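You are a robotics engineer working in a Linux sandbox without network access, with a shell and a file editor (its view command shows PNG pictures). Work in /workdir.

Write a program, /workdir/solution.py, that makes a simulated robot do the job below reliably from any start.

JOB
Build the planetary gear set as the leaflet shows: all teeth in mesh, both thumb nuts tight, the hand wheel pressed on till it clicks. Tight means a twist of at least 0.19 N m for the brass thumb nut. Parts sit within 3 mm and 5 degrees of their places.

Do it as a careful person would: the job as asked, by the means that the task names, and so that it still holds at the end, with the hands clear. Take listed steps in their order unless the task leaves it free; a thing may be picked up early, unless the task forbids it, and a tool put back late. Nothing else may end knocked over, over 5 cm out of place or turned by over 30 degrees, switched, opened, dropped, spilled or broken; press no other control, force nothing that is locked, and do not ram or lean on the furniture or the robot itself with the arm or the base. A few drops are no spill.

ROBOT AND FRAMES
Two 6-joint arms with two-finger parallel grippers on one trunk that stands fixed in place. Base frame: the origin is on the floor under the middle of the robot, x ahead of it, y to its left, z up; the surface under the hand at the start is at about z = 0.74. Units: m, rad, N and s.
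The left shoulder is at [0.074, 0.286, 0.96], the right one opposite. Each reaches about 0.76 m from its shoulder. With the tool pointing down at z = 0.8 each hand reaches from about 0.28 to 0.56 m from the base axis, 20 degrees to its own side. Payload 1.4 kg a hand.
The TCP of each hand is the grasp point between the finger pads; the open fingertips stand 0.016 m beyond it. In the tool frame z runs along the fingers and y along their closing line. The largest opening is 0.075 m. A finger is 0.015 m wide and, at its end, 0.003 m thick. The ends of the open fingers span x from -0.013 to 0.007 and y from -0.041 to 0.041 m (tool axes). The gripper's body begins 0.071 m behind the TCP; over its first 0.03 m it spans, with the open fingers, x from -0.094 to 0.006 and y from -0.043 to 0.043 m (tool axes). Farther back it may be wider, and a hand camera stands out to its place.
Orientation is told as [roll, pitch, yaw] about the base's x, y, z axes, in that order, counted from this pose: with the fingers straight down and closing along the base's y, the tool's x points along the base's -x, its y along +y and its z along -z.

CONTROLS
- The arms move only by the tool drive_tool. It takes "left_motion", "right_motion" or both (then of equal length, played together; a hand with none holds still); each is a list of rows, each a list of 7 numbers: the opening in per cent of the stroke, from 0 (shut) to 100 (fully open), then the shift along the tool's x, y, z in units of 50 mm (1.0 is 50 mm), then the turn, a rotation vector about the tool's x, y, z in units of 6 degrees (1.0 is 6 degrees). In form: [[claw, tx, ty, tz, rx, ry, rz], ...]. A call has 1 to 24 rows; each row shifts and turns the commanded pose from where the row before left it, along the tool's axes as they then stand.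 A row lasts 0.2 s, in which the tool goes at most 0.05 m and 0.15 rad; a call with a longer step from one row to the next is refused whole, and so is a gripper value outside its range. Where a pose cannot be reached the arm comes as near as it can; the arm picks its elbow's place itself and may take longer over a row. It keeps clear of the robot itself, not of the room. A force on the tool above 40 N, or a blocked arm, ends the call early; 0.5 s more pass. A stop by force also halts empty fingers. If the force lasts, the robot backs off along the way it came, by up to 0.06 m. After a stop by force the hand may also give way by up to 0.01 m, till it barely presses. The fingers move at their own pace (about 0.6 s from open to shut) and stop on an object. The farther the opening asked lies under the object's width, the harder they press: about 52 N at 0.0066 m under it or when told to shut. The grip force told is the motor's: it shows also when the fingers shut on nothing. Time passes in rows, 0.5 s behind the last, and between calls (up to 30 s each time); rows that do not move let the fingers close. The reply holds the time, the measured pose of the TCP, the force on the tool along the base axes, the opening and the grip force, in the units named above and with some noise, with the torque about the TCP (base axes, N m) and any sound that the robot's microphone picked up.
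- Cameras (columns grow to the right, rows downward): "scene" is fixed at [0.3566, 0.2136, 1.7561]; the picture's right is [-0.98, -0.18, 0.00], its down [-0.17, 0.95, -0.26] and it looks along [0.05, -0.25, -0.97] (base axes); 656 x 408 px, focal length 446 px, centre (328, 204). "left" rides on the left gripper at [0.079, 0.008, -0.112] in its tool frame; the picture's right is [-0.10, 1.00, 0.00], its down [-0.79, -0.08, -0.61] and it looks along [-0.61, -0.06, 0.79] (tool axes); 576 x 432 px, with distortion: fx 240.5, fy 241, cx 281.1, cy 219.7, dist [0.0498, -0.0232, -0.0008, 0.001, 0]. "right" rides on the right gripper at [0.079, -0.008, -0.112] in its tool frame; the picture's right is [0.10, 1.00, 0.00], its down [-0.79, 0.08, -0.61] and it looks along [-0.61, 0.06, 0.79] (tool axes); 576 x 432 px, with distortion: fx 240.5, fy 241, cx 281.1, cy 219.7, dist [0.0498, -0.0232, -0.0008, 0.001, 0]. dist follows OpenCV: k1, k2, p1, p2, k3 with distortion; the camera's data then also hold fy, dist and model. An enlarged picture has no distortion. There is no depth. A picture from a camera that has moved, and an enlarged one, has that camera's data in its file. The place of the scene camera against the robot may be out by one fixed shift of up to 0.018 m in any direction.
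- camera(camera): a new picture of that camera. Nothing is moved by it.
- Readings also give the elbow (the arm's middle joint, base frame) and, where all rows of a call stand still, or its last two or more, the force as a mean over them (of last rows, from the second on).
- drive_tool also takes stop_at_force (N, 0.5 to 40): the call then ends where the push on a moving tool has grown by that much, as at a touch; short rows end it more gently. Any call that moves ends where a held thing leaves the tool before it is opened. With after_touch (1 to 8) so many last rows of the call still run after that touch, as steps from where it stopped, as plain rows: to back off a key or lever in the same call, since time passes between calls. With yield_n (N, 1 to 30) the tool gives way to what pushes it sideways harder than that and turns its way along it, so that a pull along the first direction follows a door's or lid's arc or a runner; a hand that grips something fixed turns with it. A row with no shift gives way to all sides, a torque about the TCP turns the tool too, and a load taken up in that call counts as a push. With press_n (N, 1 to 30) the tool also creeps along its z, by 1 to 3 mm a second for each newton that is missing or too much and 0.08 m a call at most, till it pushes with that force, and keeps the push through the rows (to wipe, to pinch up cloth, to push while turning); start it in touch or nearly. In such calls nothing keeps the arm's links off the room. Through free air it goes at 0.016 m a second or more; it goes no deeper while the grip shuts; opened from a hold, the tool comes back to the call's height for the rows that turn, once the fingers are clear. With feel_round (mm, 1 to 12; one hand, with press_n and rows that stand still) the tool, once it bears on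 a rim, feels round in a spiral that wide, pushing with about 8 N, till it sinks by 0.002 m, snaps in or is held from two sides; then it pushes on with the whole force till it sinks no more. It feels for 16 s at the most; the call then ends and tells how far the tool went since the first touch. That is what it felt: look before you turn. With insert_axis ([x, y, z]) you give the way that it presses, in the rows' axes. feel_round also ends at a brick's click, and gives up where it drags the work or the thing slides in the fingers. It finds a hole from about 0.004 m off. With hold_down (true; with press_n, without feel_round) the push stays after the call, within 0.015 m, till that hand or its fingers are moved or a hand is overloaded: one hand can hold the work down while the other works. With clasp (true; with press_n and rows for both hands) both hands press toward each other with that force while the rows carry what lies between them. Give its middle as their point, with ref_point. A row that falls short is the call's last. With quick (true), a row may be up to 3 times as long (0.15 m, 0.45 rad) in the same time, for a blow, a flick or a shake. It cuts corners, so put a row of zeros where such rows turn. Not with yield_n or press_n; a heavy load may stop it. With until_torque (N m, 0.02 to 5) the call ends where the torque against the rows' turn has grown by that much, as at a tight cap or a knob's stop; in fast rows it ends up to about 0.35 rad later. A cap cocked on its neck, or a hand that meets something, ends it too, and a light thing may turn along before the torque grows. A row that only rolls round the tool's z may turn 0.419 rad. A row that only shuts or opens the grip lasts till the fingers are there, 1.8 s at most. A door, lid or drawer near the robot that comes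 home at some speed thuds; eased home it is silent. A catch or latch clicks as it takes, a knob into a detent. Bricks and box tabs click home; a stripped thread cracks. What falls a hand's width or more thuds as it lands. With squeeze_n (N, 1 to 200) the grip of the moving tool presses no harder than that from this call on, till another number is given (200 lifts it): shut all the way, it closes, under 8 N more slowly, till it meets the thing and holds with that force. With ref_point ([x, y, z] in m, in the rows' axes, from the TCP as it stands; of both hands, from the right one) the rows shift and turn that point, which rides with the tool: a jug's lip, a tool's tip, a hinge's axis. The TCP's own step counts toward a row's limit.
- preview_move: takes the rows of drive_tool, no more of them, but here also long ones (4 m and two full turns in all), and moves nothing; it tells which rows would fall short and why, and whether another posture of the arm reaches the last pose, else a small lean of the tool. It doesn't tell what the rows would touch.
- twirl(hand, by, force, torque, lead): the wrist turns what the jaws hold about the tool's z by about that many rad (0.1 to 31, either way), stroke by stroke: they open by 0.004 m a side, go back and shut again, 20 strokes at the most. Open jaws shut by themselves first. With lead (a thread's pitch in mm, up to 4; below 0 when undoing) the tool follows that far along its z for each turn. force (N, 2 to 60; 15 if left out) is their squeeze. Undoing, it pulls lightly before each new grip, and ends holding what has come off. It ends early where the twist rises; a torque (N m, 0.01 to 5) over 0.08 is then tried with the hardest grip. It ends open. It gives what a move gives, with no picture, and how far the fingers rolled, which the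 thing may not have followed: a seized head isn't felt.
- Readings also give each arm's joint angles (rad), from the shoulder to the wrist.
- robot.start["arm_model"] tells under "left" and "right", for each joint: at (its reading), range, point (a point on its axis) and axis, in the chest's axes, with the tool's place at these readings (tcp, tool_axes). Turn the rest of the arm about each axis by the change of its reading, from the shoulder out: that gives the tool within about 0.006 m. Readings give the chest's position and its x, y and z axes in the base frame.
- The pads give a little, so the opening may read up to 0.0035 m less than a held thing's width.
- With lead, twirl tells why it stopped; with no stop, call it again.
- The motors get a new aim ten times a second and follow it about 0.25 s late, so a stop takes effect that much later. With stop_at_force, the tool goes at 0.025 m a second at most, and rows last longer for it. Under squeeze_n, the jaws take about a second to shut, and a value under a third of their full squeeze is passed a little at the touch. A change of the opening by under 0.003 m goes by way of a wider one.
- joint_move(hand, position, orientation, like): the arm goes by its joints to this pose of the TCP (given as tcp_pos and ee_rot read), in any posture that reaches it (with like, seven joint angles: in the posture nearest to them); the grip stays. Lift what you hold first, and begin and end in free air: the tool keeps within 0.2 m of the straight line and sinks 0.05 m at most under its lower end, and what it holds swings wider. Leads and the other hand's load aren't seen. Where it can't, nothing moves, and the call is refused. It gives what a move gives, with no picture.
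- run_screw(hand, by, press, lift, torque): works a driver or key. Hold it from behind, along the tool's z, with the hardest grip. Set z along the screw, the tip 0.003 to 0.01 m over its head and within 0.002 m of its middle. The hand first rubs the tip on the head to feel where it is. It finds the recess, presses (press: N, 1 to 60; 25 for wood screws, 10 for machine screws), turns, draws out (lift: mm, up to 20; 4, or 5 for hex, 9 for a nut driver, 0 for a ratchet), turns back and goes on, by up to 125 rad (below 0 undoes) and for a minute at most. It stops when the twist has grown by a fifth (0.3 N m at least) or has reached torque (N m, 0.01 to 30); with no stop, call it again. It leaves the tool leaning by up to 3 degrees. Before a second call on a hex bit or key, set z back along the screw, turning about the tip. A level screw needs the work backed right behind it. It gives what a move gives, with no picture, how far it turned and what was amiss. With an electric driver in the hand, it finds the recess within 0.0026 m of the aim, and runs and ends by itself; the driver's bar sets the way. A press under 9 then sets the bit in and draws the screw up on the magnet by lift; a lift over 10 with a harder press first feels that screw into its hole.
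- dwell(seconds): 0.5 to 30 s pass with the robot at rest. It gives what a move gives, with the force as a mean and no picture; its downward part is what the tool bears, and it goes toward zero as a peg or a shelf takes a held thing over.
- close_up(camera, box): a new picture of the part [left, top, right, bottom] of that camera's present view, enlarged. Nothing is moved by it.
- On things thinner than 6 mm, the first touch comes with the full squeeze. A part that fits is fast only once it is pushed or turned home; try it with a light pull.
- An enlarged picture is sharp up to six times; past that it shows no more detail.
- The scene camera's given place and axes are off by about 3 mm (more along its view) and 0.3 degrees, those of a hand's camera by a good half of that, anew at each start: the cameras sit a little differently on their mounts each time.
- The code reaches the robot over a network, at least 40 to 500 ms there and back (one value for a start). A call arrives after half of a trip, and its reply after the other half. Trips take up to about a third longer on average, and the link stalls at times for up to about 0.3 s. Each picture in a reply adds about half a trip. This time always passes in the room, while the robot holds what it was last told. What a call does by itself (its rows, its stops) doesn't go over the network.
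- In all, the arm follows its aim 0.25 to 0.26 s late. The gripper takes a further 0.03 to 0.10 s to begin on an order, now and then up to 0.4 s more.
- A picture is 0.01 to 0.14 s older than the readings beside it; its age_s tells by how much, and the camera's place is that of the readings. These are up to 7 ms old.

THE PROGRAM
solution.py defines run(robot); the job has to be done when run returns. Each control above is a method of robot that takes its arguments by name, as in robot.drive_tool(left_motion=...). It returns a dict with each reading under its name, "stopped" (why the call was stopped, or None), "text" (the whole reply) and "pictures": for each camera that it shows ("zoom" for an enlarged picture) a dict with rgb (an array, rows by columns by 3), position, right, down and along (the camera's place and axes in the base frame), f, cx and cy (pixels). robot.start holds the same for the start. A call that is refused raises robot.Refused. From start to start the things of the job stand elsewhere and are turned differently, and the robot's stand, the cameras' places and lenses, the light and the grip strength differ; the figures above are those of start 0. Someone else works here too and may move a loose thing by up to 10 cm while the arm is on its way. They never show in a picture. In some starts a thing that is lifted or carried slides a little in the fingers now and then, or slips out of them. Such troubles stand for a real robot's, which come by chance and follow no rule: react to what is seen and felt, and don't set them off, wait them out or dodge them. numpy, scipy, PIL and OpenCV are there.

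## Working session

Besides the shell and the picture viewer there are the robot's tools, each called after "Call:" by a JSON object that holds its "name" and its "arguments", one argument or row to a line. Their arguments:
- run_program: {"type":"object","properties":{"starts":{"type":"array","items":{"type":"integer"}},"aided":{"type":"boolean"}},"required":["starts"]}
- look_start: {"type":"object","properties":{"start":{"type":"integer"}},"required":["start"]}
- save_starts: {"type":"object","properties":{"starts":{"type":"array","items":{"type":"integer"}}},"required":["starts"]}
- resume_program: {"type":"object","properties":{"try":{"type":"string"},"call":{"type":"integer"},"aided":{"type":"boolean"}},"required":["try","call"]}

Start 0 reads:
clock: 0.0
left_tcp_pos: [0.2705, 0.0395, 0.9589]
left_ee_rot: [0.0, -0.005, -0.004]
left_contact_force: [-0.9, 0.1, -0.5]
left_moment: [-0.02, 0.01, -0.03]
left_gripper_width: 0.0749
left_gripper_force: 0.1
left_joint angles: [0.798, 0.353, 0.0, 1.491, 1.295, 1.574, 0.796]
left_elbow: [0.138, 0.2194, 1.2074]
right_tcp_pos: [0.343, -0.1939, 0.9582]
right_ee_rot: [0.001, 0.007, -0.002]
right_contact_force: [-0.1, 0.1, 0.2]
right_moment: [0.01, 0.01, 0.03]
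right_gripper_width: 0.0748
right_gripper_force: 0.0
right_joint angles: [0.312, 0.283, 0.0, 1.59, 1.276, 1.567, 0.314]
right_elbow: [0.1485, -0.2708, 1.2151]
chest position: [-0.0, 0.0001, 0.9599]
chest axes: [[1.0, -0.0004, 0.0], [0.0004, 1.0, 0.0], [0.0, 0.0, 1.0]]
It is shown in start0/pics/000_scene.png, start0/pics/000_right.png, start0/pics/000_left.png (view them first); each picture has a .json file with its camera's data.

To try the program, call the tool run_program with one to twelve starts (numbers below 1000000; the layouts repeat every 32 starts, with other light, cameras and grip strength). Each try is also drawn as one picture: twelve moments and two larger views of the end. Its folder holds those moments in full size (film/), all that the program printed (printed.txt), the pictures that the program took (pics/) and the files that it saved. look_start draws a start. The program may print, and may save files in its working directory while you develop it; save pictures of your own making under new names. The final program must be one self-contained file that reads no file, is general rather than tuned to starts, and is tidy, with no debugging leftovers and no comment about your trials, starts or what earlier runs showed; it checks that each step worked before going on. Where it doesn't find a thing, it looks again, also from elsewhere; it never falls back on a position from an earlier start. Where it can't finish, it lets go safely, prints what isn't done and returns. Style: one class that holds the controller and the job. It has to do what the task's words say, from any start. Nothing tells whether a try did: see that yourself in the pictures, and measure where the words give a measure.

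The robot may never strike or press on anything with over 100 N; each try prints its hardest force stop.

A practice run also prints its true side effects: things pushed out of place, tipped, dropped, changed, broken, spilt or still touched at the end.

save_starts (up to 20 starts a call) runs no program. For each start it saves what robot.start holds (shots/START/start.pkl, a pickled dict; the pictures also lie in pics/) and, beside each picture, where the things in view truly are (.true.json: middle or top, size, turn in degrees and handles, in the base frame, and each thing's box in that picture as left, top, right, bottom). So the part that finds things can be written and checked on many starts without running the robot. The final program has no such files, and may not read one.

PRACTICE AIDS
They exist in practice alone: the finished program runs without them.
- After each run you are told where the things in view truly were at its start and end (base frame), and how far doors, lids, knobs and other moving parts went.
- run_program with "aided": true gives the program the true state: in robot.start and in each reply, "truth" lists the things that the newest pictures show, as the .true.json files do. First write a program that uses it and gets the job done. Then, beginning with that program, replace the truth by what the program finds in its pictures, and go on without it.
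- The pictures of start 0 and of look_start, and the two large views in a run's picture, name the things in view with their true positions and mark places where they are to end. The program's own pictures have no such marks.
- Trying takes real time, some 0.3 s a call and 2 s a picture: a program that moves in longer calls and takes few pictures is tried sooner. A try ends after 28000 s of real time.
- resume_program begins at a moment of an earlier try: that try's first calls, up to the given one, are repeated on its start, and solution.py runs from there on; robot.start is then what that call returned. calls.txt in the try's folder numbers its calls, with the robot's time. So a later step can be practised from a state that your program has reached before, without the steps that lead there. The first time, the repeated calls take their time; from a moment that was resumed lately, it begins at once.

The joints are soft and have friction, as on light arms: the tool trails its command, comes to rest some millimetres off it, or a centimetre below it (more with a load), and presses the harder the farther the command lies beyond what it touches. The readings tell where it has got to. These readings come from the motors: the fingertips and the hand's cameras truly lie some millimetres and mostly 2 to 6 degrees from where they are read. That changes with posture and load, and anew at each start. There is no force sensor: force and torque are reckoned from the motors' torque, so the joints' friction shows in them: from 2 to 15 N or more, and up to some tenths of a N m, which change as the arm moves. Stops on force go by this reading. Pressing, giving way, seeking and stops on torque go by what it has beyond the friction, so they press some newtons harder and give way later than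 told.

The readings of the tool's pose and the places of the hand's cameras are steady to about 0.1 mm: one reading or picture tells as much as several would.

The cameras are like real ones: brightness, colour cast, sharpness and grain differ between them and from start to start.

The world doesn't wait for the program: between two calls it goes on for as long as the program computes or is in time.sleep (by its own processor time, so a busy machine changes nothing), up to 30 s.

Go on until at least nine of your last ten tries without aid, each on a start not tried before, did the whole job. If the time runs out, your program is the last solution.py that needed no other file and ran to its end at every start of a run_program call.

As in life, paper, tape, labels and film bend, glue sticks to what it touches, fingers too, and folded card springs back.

```bash
cd /workdir; ls -laR . | head -50; cat start0/pics/*.json; nproc; free -g; python3 -c "import cv2, scipy, numpy; print(cv2.__version__, scipy.__version__, numpy.__version__)"; python3 --version
```

```text
.:
total 16
drwxr-xr-x  4 agent agent 4096 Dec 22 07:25 .
drwxr-xr-x 22 root  root  4096 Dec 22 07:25 ..
drwxr-xr-x  2 agent agent 4096 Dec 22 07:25 pics
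drwxr-xr-x  3 agent agent 4096 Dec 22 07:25 start0

./pics:
total 8
drwxr-xr-x 2 agent agent 4096 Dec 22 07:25 .
drwxr-xr-x 4 agent agent 4096 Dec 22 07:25 ..

./start0:
total 12
drwxr-xr-x 3 agent agent 4096 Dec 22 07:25 .
drwxr-xr-x 4 agent agent 4096 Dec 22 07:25 ..
drwxr-xr-x 2 agent agent 4096 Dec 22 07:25 pics

./start0/pics:
total 996
drwxr-xr-x 2 agent agent   4096 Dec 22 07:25 .
drwxr-xr-x 3 agent agent   4096 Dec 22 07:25 ..
-rw-r--r-- 1 agent agent    276 Jan  1  1970 000_left.json
-rw-r--r-- 1 agent agent 301550 Jan  1  1970 000_left.png
-rw-r--r-- 1 agent agent    275 Jan  1  1970 000_right.json
-rw-r--r-- 1 agent agent 311706 Jan  1  1970 000_right.png
-rw-r--r-- 1 agent agent    199 Jan  1  1970 000_scene.json
-rw-r--r-- 1 agent agent 378494 Jan  1  1970 000_scene.png
{"position": [0.1915, 0.0473, 1.0706], "right": [0.1004, 0.995, 0.0003], "down": [0.7846, -0.0793, 0.6148], "along": [0.6118, -0.0614, -0.7886], "f": 240.5, "cx": 281.1, "cy": 219.7, "fy": 241.0, "dist": [0.0498, -0.0232, -0.0008, 0.001, 0], "model": "radial", "age_s": 0.026}{"position": [0.2641, -0.2021, 1.0714], "right": [-0.0958, 0.9954, 0.0019], "down": [0.7927, 0.0751, 0.605], "along": [0.602, 0.0593, -0.7962], "f": 240.5, "cx": 281.1, "cy": 219.7, "fy": 241.0, "dist": [0.0498, -0.0232, -0.0008, 0.001, 0], "model": "radial", "age_s": 0.022}{"position": [0.3566, 0.2136, 1.7561], "right": [-0.9839, -0.1785, 0.0], "down": [-0.1726, 0.9513, -0.2554], "along": [0.0456, -0.2513, -0.9668], "f": 445.5, "cx": 328.0, "cy": 204.0, "age_s": 0.043}2
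               total        used        free      shared  buff/cache   available
Mem:               3           0           3           0           0           3
Swap:              0           0           0
4.12.0 1.16.1 2.3.5
Python 3.13.15
```

View /workdir/start0/pics/000_scene.png

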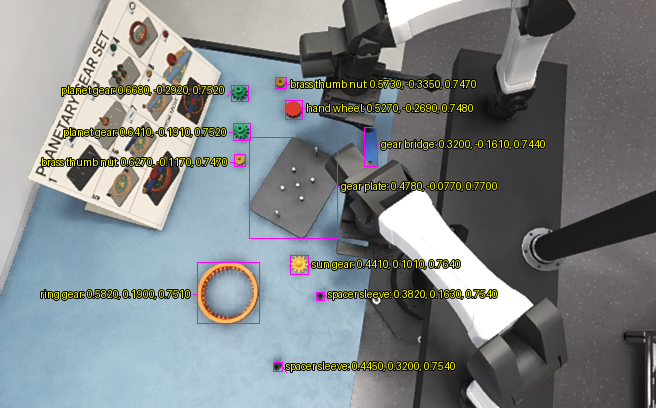

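View /workdir/start0/pics/000_right.png

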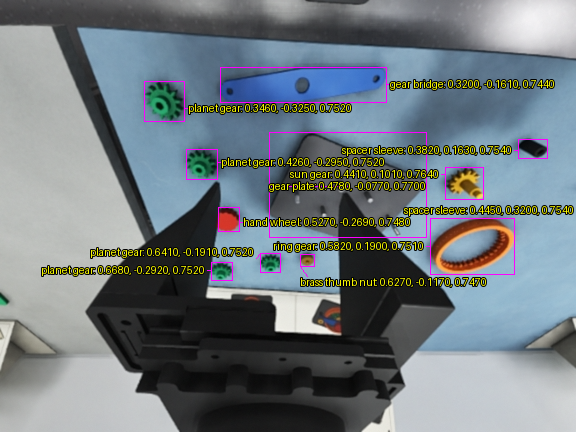

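View /workdir/start0/pics/000_left.png

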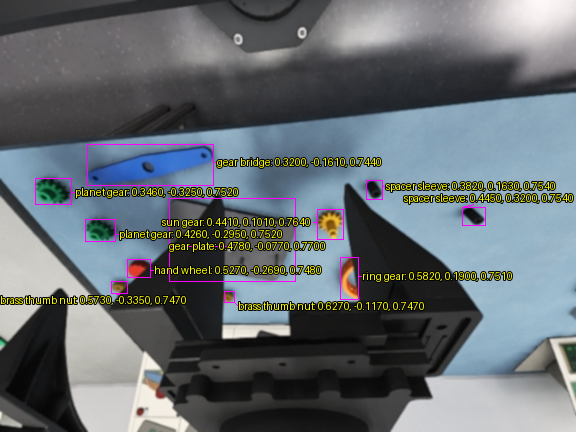

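Call:
{"name": "save_starts", "arguments": {
  "starts": [0,1,2,3,4,5,6,7,8,9,10,11,12,13,14,15]
}}

```text
shots/0: start.pkl, pics/000_scene.true.json, pics/000_right.true.json, pics/000_left.true.json
shots/1: start.pkl, pics/000_scene.true.json, pics/000_right.true.json, pics/000_left.true.json
shots/2: start.pkl, pics/000_scene.true.json, pics/000_right.true.json, pics/000_left.true.json
shots/3: start.pkl, pics/000_scene.true.json, pics/000_right.true.json, pics/000_left.true.json
shots/4: start.pkl, pics/000_scene.true.json, pics/000_right.true.json, pics/000_left.true.json
shots/5: start.pkl, pics/000_scene.true.json, pics/000_right.true.json, pics/000_left.true.json
shots/6: start.pkl, pics/000_scene.true.json, pics/000_right.true.json, pics/000_left.true.json
shots/7: start.pkl, pics/000_scene.true.json, pics/000_right.true.json, pics/000_left.true.json
shots/8: start.pkl, pics/000_scene.true.json, pics/000_right.true.json, pics/000_left.true.json
shots/9: start.pkl, pics/000_scene.true.json, pics/000_right.true.json, pics/000_left.true.json
shots/10: start.pkl, pics/000_scene.true.json, pics/000_right.true.json, pics/000_left.true.json
shots/11: start.pkl, pics/000_scene.true.json, pics/000_right.true.json, pics/000_left.true.json
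shots/12: start.pkl, pics/000_scene.true.json, pics/000_right.true.json, pics/000_left.true.json
shots/13: start.pkl, pics/000_scene.true.json, pics/000_right.true.json, pics/000_left.true.json
shots/14: start.pkl, pics/000_scene.true.json, pics/000_right.true.json, pics/000_left.true.json
shots/15: start.pkl, pics/000_scene.true.json, pics/000_right.true.json, pics/000_left.true.json
```

```bash
cd /workdir; cat > solution.py <<'EOF'
import numpy as np, pickle
def run(robot):
    s = robot.start
    for k,v in s.items():
        if k!='pictures': print(k, v)
    r = robot.close_up(camera="scene", box=[20,0,240,240])
    print(r['text'])
    for k,p in r['pictures'].items():
        print(k, {a:(b if a!='rgb' else b.shape) for a,b in p.items()})
    robot.close_up(camera="scene", box=[70,0,200,120])
    robot.close_up(camera="scene", box=[30,110,180,240])
    robot.close_up(camera="scene", box=[240,130,350,240])
    robot.close_up(camera="scene", box=[190,240,300,330])
    robot.close_up(camera="scene", box=[220,70,330,170])
    robot.close_up(camera="right", box=[130,50,400,240])
EOF
```

```text
(no output)
```

Call:
{"name": "run_program", "arguments": {
  "starts": [0],
  "aided": true
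}}

```text
start 0: the program ran to its end; ended at 1 s after 7 calls; force stops 0; side effects: none; picture: runs/002_start0/film.png
truly, at the start (base frame, m): gear plate middle [0.478, -0.077, 0.77], turned 70.0 degrees; sun gear middle [0.441, 0.101, 0.764], turned 158.0 degrees; planet gear middle [0.426, -0.295, 0.752], turned -76.0 degrees; planet gear middle [0.641, -0.191, 0.752], turned -30.0 degrees; planet gear middle [0.346, -0.325, 0.752], turned -142.0 degrees; planet gear middle [0.668, -0.292, 0.752], turned -38.0 degrees; ring gear middle [0.582, 0.19, 0.751], turned 152.0 degrees; spacer sleeve middle [0.445, 0.32, 0.754], turned 40.0 degrees; spacer sleeve middle [0.382, 0.163, 0.754], turned 104.0 degrees; gear bridge middle [0.32, -0.161, 0.744], turned -83.0 degrees; brass thumb nut middle [0.573, -0.335, 0.747], turned -37.0 degrees; brass thumb nut middle [0.627, -0.117, 0.747], turned -166.0 degrees; hand wheel middle [0.527, -0.269, 0.748], turned -8.0 degrees
truly, at the end (base frame, m): gear plate middle [0.478, -0.077, 0.77], turned 70.0 degrees; sun gear middle [0.441, 0.101, 0.764], turned 158.0 degrees; planet gear middle [0.426, -0.295, 0.752], turned -76.0 degrees; planet gear middle [0.641, -0.191, 0.752], turned -30.0 degrees; planet gear middle [0.346, -0.325, 0.752], turned -142.0 degrees; planet gear middle [0.668, -0.292, 0.752], turned -38.0 degrees; ring gear middle [0.582, 0.19, 0.751], turned 152.0 degrees; spacer sleeve middle [0.445, 0.32, 0.754], turned 40.0 degrees; spacer sleeve middle [0.382, 0.163, 0.754], turned 104.0 degrees; gear bridge middle [0.32, -0.161, 0.744], turned -83.0 degrees; brass thumb nut middle [0.573, -0.335, 0.747], turned -37.0 degrees; brass thumb nut middle [0.627, -0.117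, 0.747], turned -166.0 degrees; hand wheel middle [0.527, -0.269, 0.748], turned -8.0 degrees
.754], 'size': [0.016, 0.016, 0.028], 'yaw': 104.0, 'tilt': 0, 'foot_top_z': [0.74, 0.768]}, {'name': 'gear bridge', 'centre': [0.32, -0.161, 0.744], 'size': [0.194, 0.034, 0.008], 'yaw': -83.0, 'tilt': 0, 'foot_top_z': [0.74, 0.748]}, {'name': 'brass thumb nut', 'centre': [0.573, -0.335, 0.747], 'size': [0.026, 0.026, 0.014], 'yaw': -37.0, 'tilt': 0, 'foot_top_z': [0.74, 0.754]}, {'name': 'brass thumb nut', 'centre': [0.627, -0.117, 0.747], 'size': [0.026, 0.026, 0.014], 'yaw': -166.0, 'tilt': 0, 'foot_top_z': [0.74, 0.754]}, {'name': 'hand wheel', 'centre': [0.527, -0.269, 0.748], 'size': [0.042, 0.042, 0.016], 'yaw': -8.0, 'tilt': 0, 'foot_top_z': [0.74, 0.756]}]
arm_model {'left': {'at': [0.79814, 0.35325, 0.0, 1.48999, 1.29521, 1.57446, 0.79517], 'range': [[-2.58309, 3.01942], [-1.53589, 2.05949], [0.0, 0.0], [0.03491, 3.05433], [-1.53589, 1.53589], [0.03491, 3.10669], [-2.05949, 2.05949]], 'point': [[0.06, 0.3, -0.0409], [0.0739, 0.2857, 0.0], [0.0739, 0.2857, 0.0], [0.1377, 0.2203, 0.2477], [0.3137, 0.0397, 0.2395], [0.3414, 0.0113, 0.1657], [0.314, 0.0396, 0.1302]], 'axis': [[0.0, 0.0, -1.0], [0.716, 0.6981, 0.0], [0.0, 0.0, 0.0], [0.716, 0.6981, 0.0], [0.716, 0.6981, 0.0], [0.698, -0.716, 0.003], [-0.0048, -0.0005, 1.0]], 'slides': [False, False, False, False, False, False, False], 'tcp': [0.2707, 0.0398, -0.001], 'tool_axes': [[-1.0, 0.003, -0.0048], [0.003, 1.0, 0.0005], [0.0048, 0.0005, -1.0]]}, 'right': {'at': [0.31241, 0.28292, 0.0, 1.58947, 1.27601, 1.56713, 0.31433], 'range': [[-2.58309, 3.01942], [-1.53589, 2.05949], [0.0, 0.0], [0.03491, 3.05433], [-1.53589, 1.53589], [0.03491, 3.10669], [-2.05949, 2.05949]], 'point': [[0.06, -0.3, -0.0409], [0.079, -0.2938, 0.0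], [0.079, -0.2938, 0.0], [0.1491, -0.2712, 0.2535], [0.3887, -0.1938, 0.238], [0.4258, -0.1818, 0.1637], [0.388, -0.1939, 0.1287]], 'axis': [[0.0, 0.0, 1.0], [-0.3074, 0.9516, 0.0], [0.0, 0.0, 0.0], [-0.3074, 0.9516, 0.0], [-0.3074, 0.9516, 0.0], [-0.9516, -0.3074, 0.0069], [-0.0077, 0.0014, -1.0]], 'slides': [False, False, False, False, False, False, False], 'tcp': [0.343, -0.1937, -0.0019], 'tool_axes': [[-1.0, 0.0019, 0.0077], [0.0019, 1.0, 0.0014], [-0.0077, 0.0014, -1.0]]}}
1.70 times; it has an f, cx and cy of its own
zoom {'position': array([0.3566, 0.2136, 1.7561]), 'right': array([-0.9839, -0.1785,  0.    ]), 'down': array([-0.1726,  0.9513, -0.2554]), 'along': array([ 0.0456, -0.2513, -0.9668]), 'f': 757.4, 'cx': 557.6, 'cy': 346.8, 'age_s': 0.027, 'rgb': (408, 656, 3)}
```

```bash
cd /workdir; ls -R runs | head -60; cat runs/002_start0/printed.txt | cut -c1-3000 | head -40; cat runs/002_start0/calls.txt; cat shots/0/pics/000_scene.true.json
```

```text
runs:
002_start0

runs/002_start0:
calls.txt
film
film.png
pics
printed.txt
solution.py

runs/002_start0/film:
00_0s.png
01_0s.png
02_0s.png
03_0s.png
04_0s.png
05_0s.png
06_1s.png
07_1s.png
08_1s.png
09_1s.png
10_1s.png
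11_1s.png

runs/002_start0/pics:
000_left.json
000_left.png
000_right.json
000_right.png
000_scene.json
000_scene.png
001_zoom.json
001_zoom.png
002_zoom.json
002_zoom.png
003_zoom.json
003_zoom.png
004_zoom.json
004_zoom.png
005_zoom.json
005_zoom.png
006_zoom.json
006_zoom.png
007_zoom.json
007_zoom.png
stopped None
text clock: 0.0
left_tcp_pos: [0.2705, 0.0395, 0.9589]
left_ee_rot: [0.0, -0.005, -0.004]
left_contact_force: [-0.9, 0.1, -0.5]
left_moment: [-0.02, 0.01, -0.03]
left_gripper_width: 0.0749
left_gripper_force: 0.1
left_joint angles: [0.798, 0.353, 0.0, 1.491, 1.295, 1.574, 0.796]
left_elbow: [0.138, 0.2194, 1.2074]
right_tcp_pos: [0.343, -0.1939, 0.9582]
right_ee_rot: [0.001, 0.007, -0.002]
right_contact_force: [-0.1, 0.1, 0.2]
right_moment: [0.01, 0.01, 0.03]
right_gripper_width: 0.0748
right_gripper_force: 0.0
right_joint angles: [0.312, 0.283, 0.0, 1.59, 1.276, 1.567, 0.314]
right_elbow: [0.1485, -0.2708, 1.2151]
chest position: [-0.0, 0.0001, 0.9599]
chest axes: [[1.0, -0.0004, 0.0], [0.0004, 1.0, 0.0], [0.0, 0.0, 1.0]]
clock 0.0
left_tcp_pos [0.2705, 0.0395, 0.9589]
left_ee_rot [0.0, -0.005, -0.004]
left_contact_force [-0.9, 0.1, -0.5]
left_moment [-0.02, 0.01, -0.03]
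left_gripper_width 0.0749
left_gripper_force 0.1
left_joint angles [0.798, 0.353, 0.0, 1.491, 1.295, 1.574, 0.796]
left_elbow [0.138, 0.2194, 1.2074]
right_tcp_pos [0.343, -0.1939, 0.9582]
right_ee_rot [0.001, 0.007, -0.002]
right_contact_force [-0.1, 0.1, 0.2]
right_moment [0.01, 0.01, 0.03]
right_gripper_width 0.0748
right_gripper_force 0.0
right_joint angles [0.312, 0.283, 0.0, 1.59, 1.276, 1.567, 0.314]
right_elbow [0.1485, -0.2708, 1.2151]
chest position [-0.0, 0.0001, 0.9599]
chest axes [[1.0, -0.0004, 0.0], [0.0004, 1.0, 0.0], [0.0, 0.0, 1.0]]
truth [{'name': 'gear plate', 'centre': [0.478, -0.077, 0.77], 'size': [0.208, 0.152, 0.061], 'yaw': 70.0, 'tilt': 0, 'foot_top_z': [0.74, 0.801]}, {'name': 'sun gear', 'centre': [0.441, 0.101, 0.764], 'size': [0.041, 0.041, 0.048], 'yaw': 158.0, 'tilt': 0, 'foot_top_z': [0.74, 0.788]}, {'name': 'planet gear', 'centre': [0.426, -0.295, 0.752], 'size': [0.041, 0.041, 0.024], 'yaw': -76.0, 'tilt': 0, 'foot_top_z': [0.74, 0.764]}, {'name': 'planet gear', 'centre': [0.641, -0.191, 0.752], 'size': [0.041, 0.041, 0.024], 'yaw': -30.0, 'tilt': 0, 'foot_top_z': [0.74, 0.764]}, {'name': 'planet gear', 'centre': [0.346, -0.325, 0.752], 'size': [0.041, 0.041, 0.024], 'yaw': -142.0, 'tilt': 0, 'foot_top_z': [0.74, 0.764]}, {'name': 'planet gear', 'centre': [0.668, -0.292, 0.752], 'size': [0.041, 0.041, 0.024], 'yaw': -38.0, 'tilt': 0, 'foot_top_z': [0.74, 0.764]}, {'name': 'ring gear', 'centre': [0.582, 0.19, 0.751], 'size': [0.13, 0.13, 0.022], 'yaw': 152.0, 'tilt': 0, 'foot_top_z': [0.74, 0.762]}, {'name': 'spacer sleeve', 'centre': [0.445, 0.32, 0.754], 'size': [0.016, 0.016, 0.028], 'yaw': 40.0, 'tilt': 0, 'foot_top_z': [0.74, 0.768]}, {'name': 'spacer sleeve', 'centre': [0.382, 0.163, 0.754], 'size': [0.016, 0.016, 0.028], 'yaw': 104.0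, 'tilt': 0, 'foot_top_z': [0.74, 0.768]}, {'name': 'gear bridge', 'centre': [0.32, -0.161, 0.744], 'size': [0.194, 0.034, 0.008], 'yaw': -83.0, 'tilt': 0, 'foot_top_z': [0.74, 0.748]}, {'name': 'brass thumb nut', 'centre': [0.573, -0.335, 0.747], 'size': [0.026, 0.026, 0.014], 'yaw': -37.0, 'tilt': 0, 'foot_top_z': [0.74, 0.754]}, {'name': 'brass thumb nut', 'centre': [0.627, -0.117, 0.747], 'size': [0.026, 0.026, 0.014], 'yaw': -166.0, 'tilt': 0, 'foot_top_z': [0.74, 0.754]}, {'name': 'hand wheel', 'centre': [0.527, -0.269, 0.748], 'size': [0.042, 0.042, 0.016], 'yaw': -8.0, 'tilt': 0, 'foot_top_z': [0.74, 0.756]}]
1 0.1 s close_up
2 0.1 s close_up
3 0.2 s close_up
4 0.3 s close_up
5 0.4 s close_up
6 0.5 s close_up
7 0.6 s close_up
{"time_s": 0.0, "things": [{"name": "gear plate", "centre": [0.478, -0.077, 0.77], "size": [0.208, 0.152, 0.061], "yaw": 70.0, "tilt": 0, "foot_top_z": [0.74, 0.801], "box": [249, 137, 337, 238]}, {"name": "sun gear", "centre": [0.441, 0.101, 0.764], "size": [0.041, 0.041, 0.048], "yaw": 158.0, "tilt": 0, "foot_top_z": [0.74, 0.788], "box": [290, 255, 308, 274]}, {"name": "planet gear", "centre": [0.426, -0.295, 0.752], "size": [0.041, 0.041, 0.024], "yaw": -76.0, "tilt": 0, "foot_top_z": [0.74, 0.764]}, {"name": "planet gear", "centre": [0.641, -0.191, 0.752], "size": [0.041, 0.041, 0.024], "yaw": -30.0, "tilt": 0, "foot_top_z": [0.74, 0.764], "box": [233, 123, 250, 140]}, {"name": "planet gear", "centre": [0.346, -0.325, 0.752], "size": [0.041, 0.041, 0.024], "yaw": -142.0, "tilt": 0, "foot_top_z": [0.74, 0.764]}, {"name": "planet gear", "centre": [0.668, -0.292, 0.752], "size": [0.041, 0.041, 0.024], "yaw": -38.0, "tilt": 0, "foot_top_z": [0.74, 0.764], "box": [231, 85, 248, 101]}, {"name": "ring gear", "centre": [0.582, 0.19, 0.751], "size":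 [0.13, 0.13, 0.022], "yaw": 152.0, "tilt": 0, "foot_top_z": [0.74, 0.762], "box": [197, 262, 259, 323]}, {"name": "spacer sleeve", "centre": [0.445, 0.32, 0.754], "size": [0.016, 0.016, 0.028], "yaw": 40.0, "tilt": 0, "foot_top_z": [0.74, 0.768], "box": [273, 362, 282, 371]}, {"name": "spacer sleeve", "centre": [0.382, 0.163, 0.754], "size": [0.016, 0.016, 0.028], "yaw": 104.0, "tilt": 0, "foot_top_z": [0.74, 0.768], "box": [316, 292, 324, 300]}, {"name": "gear bridge", "centre": [0.32, -0.161, 0.744], "size": [0.194, 0.034, 0.008], "yaw": -83.0, "tilt": 0, "foot_top_z": [0.74, 0.748], "box": [364, 127, 377, 166]}, {"name": "brass thumb nut", "centre": [0.573, -0.335, 0.747], "size": [0.026, 0.026, 0.014], "yaw": -37.0, "tilt": 0, "foot_top_z": [0.74, 0.754], "box": [275, 77, 286, 88]}, {"name": "brass thumb nut", "centre": [0.627, -0.117, 0.747], "size": [0.026, 0.026, 0.014], "yaw": -166.0, "tilt": 0, "foot_top_z": [0.74, 0.754], "box": [234, 154, 245, 166]}, {"name": "hand wheel", "centre": [0.527, -0.269, 0.748], "size": [0.042, 0.042, 0.016], "yaw": -8.0, "tilt": 0, "foot_top_z": [0.74, 0.756], "box": [285, 100, 302, 119]}]}
```

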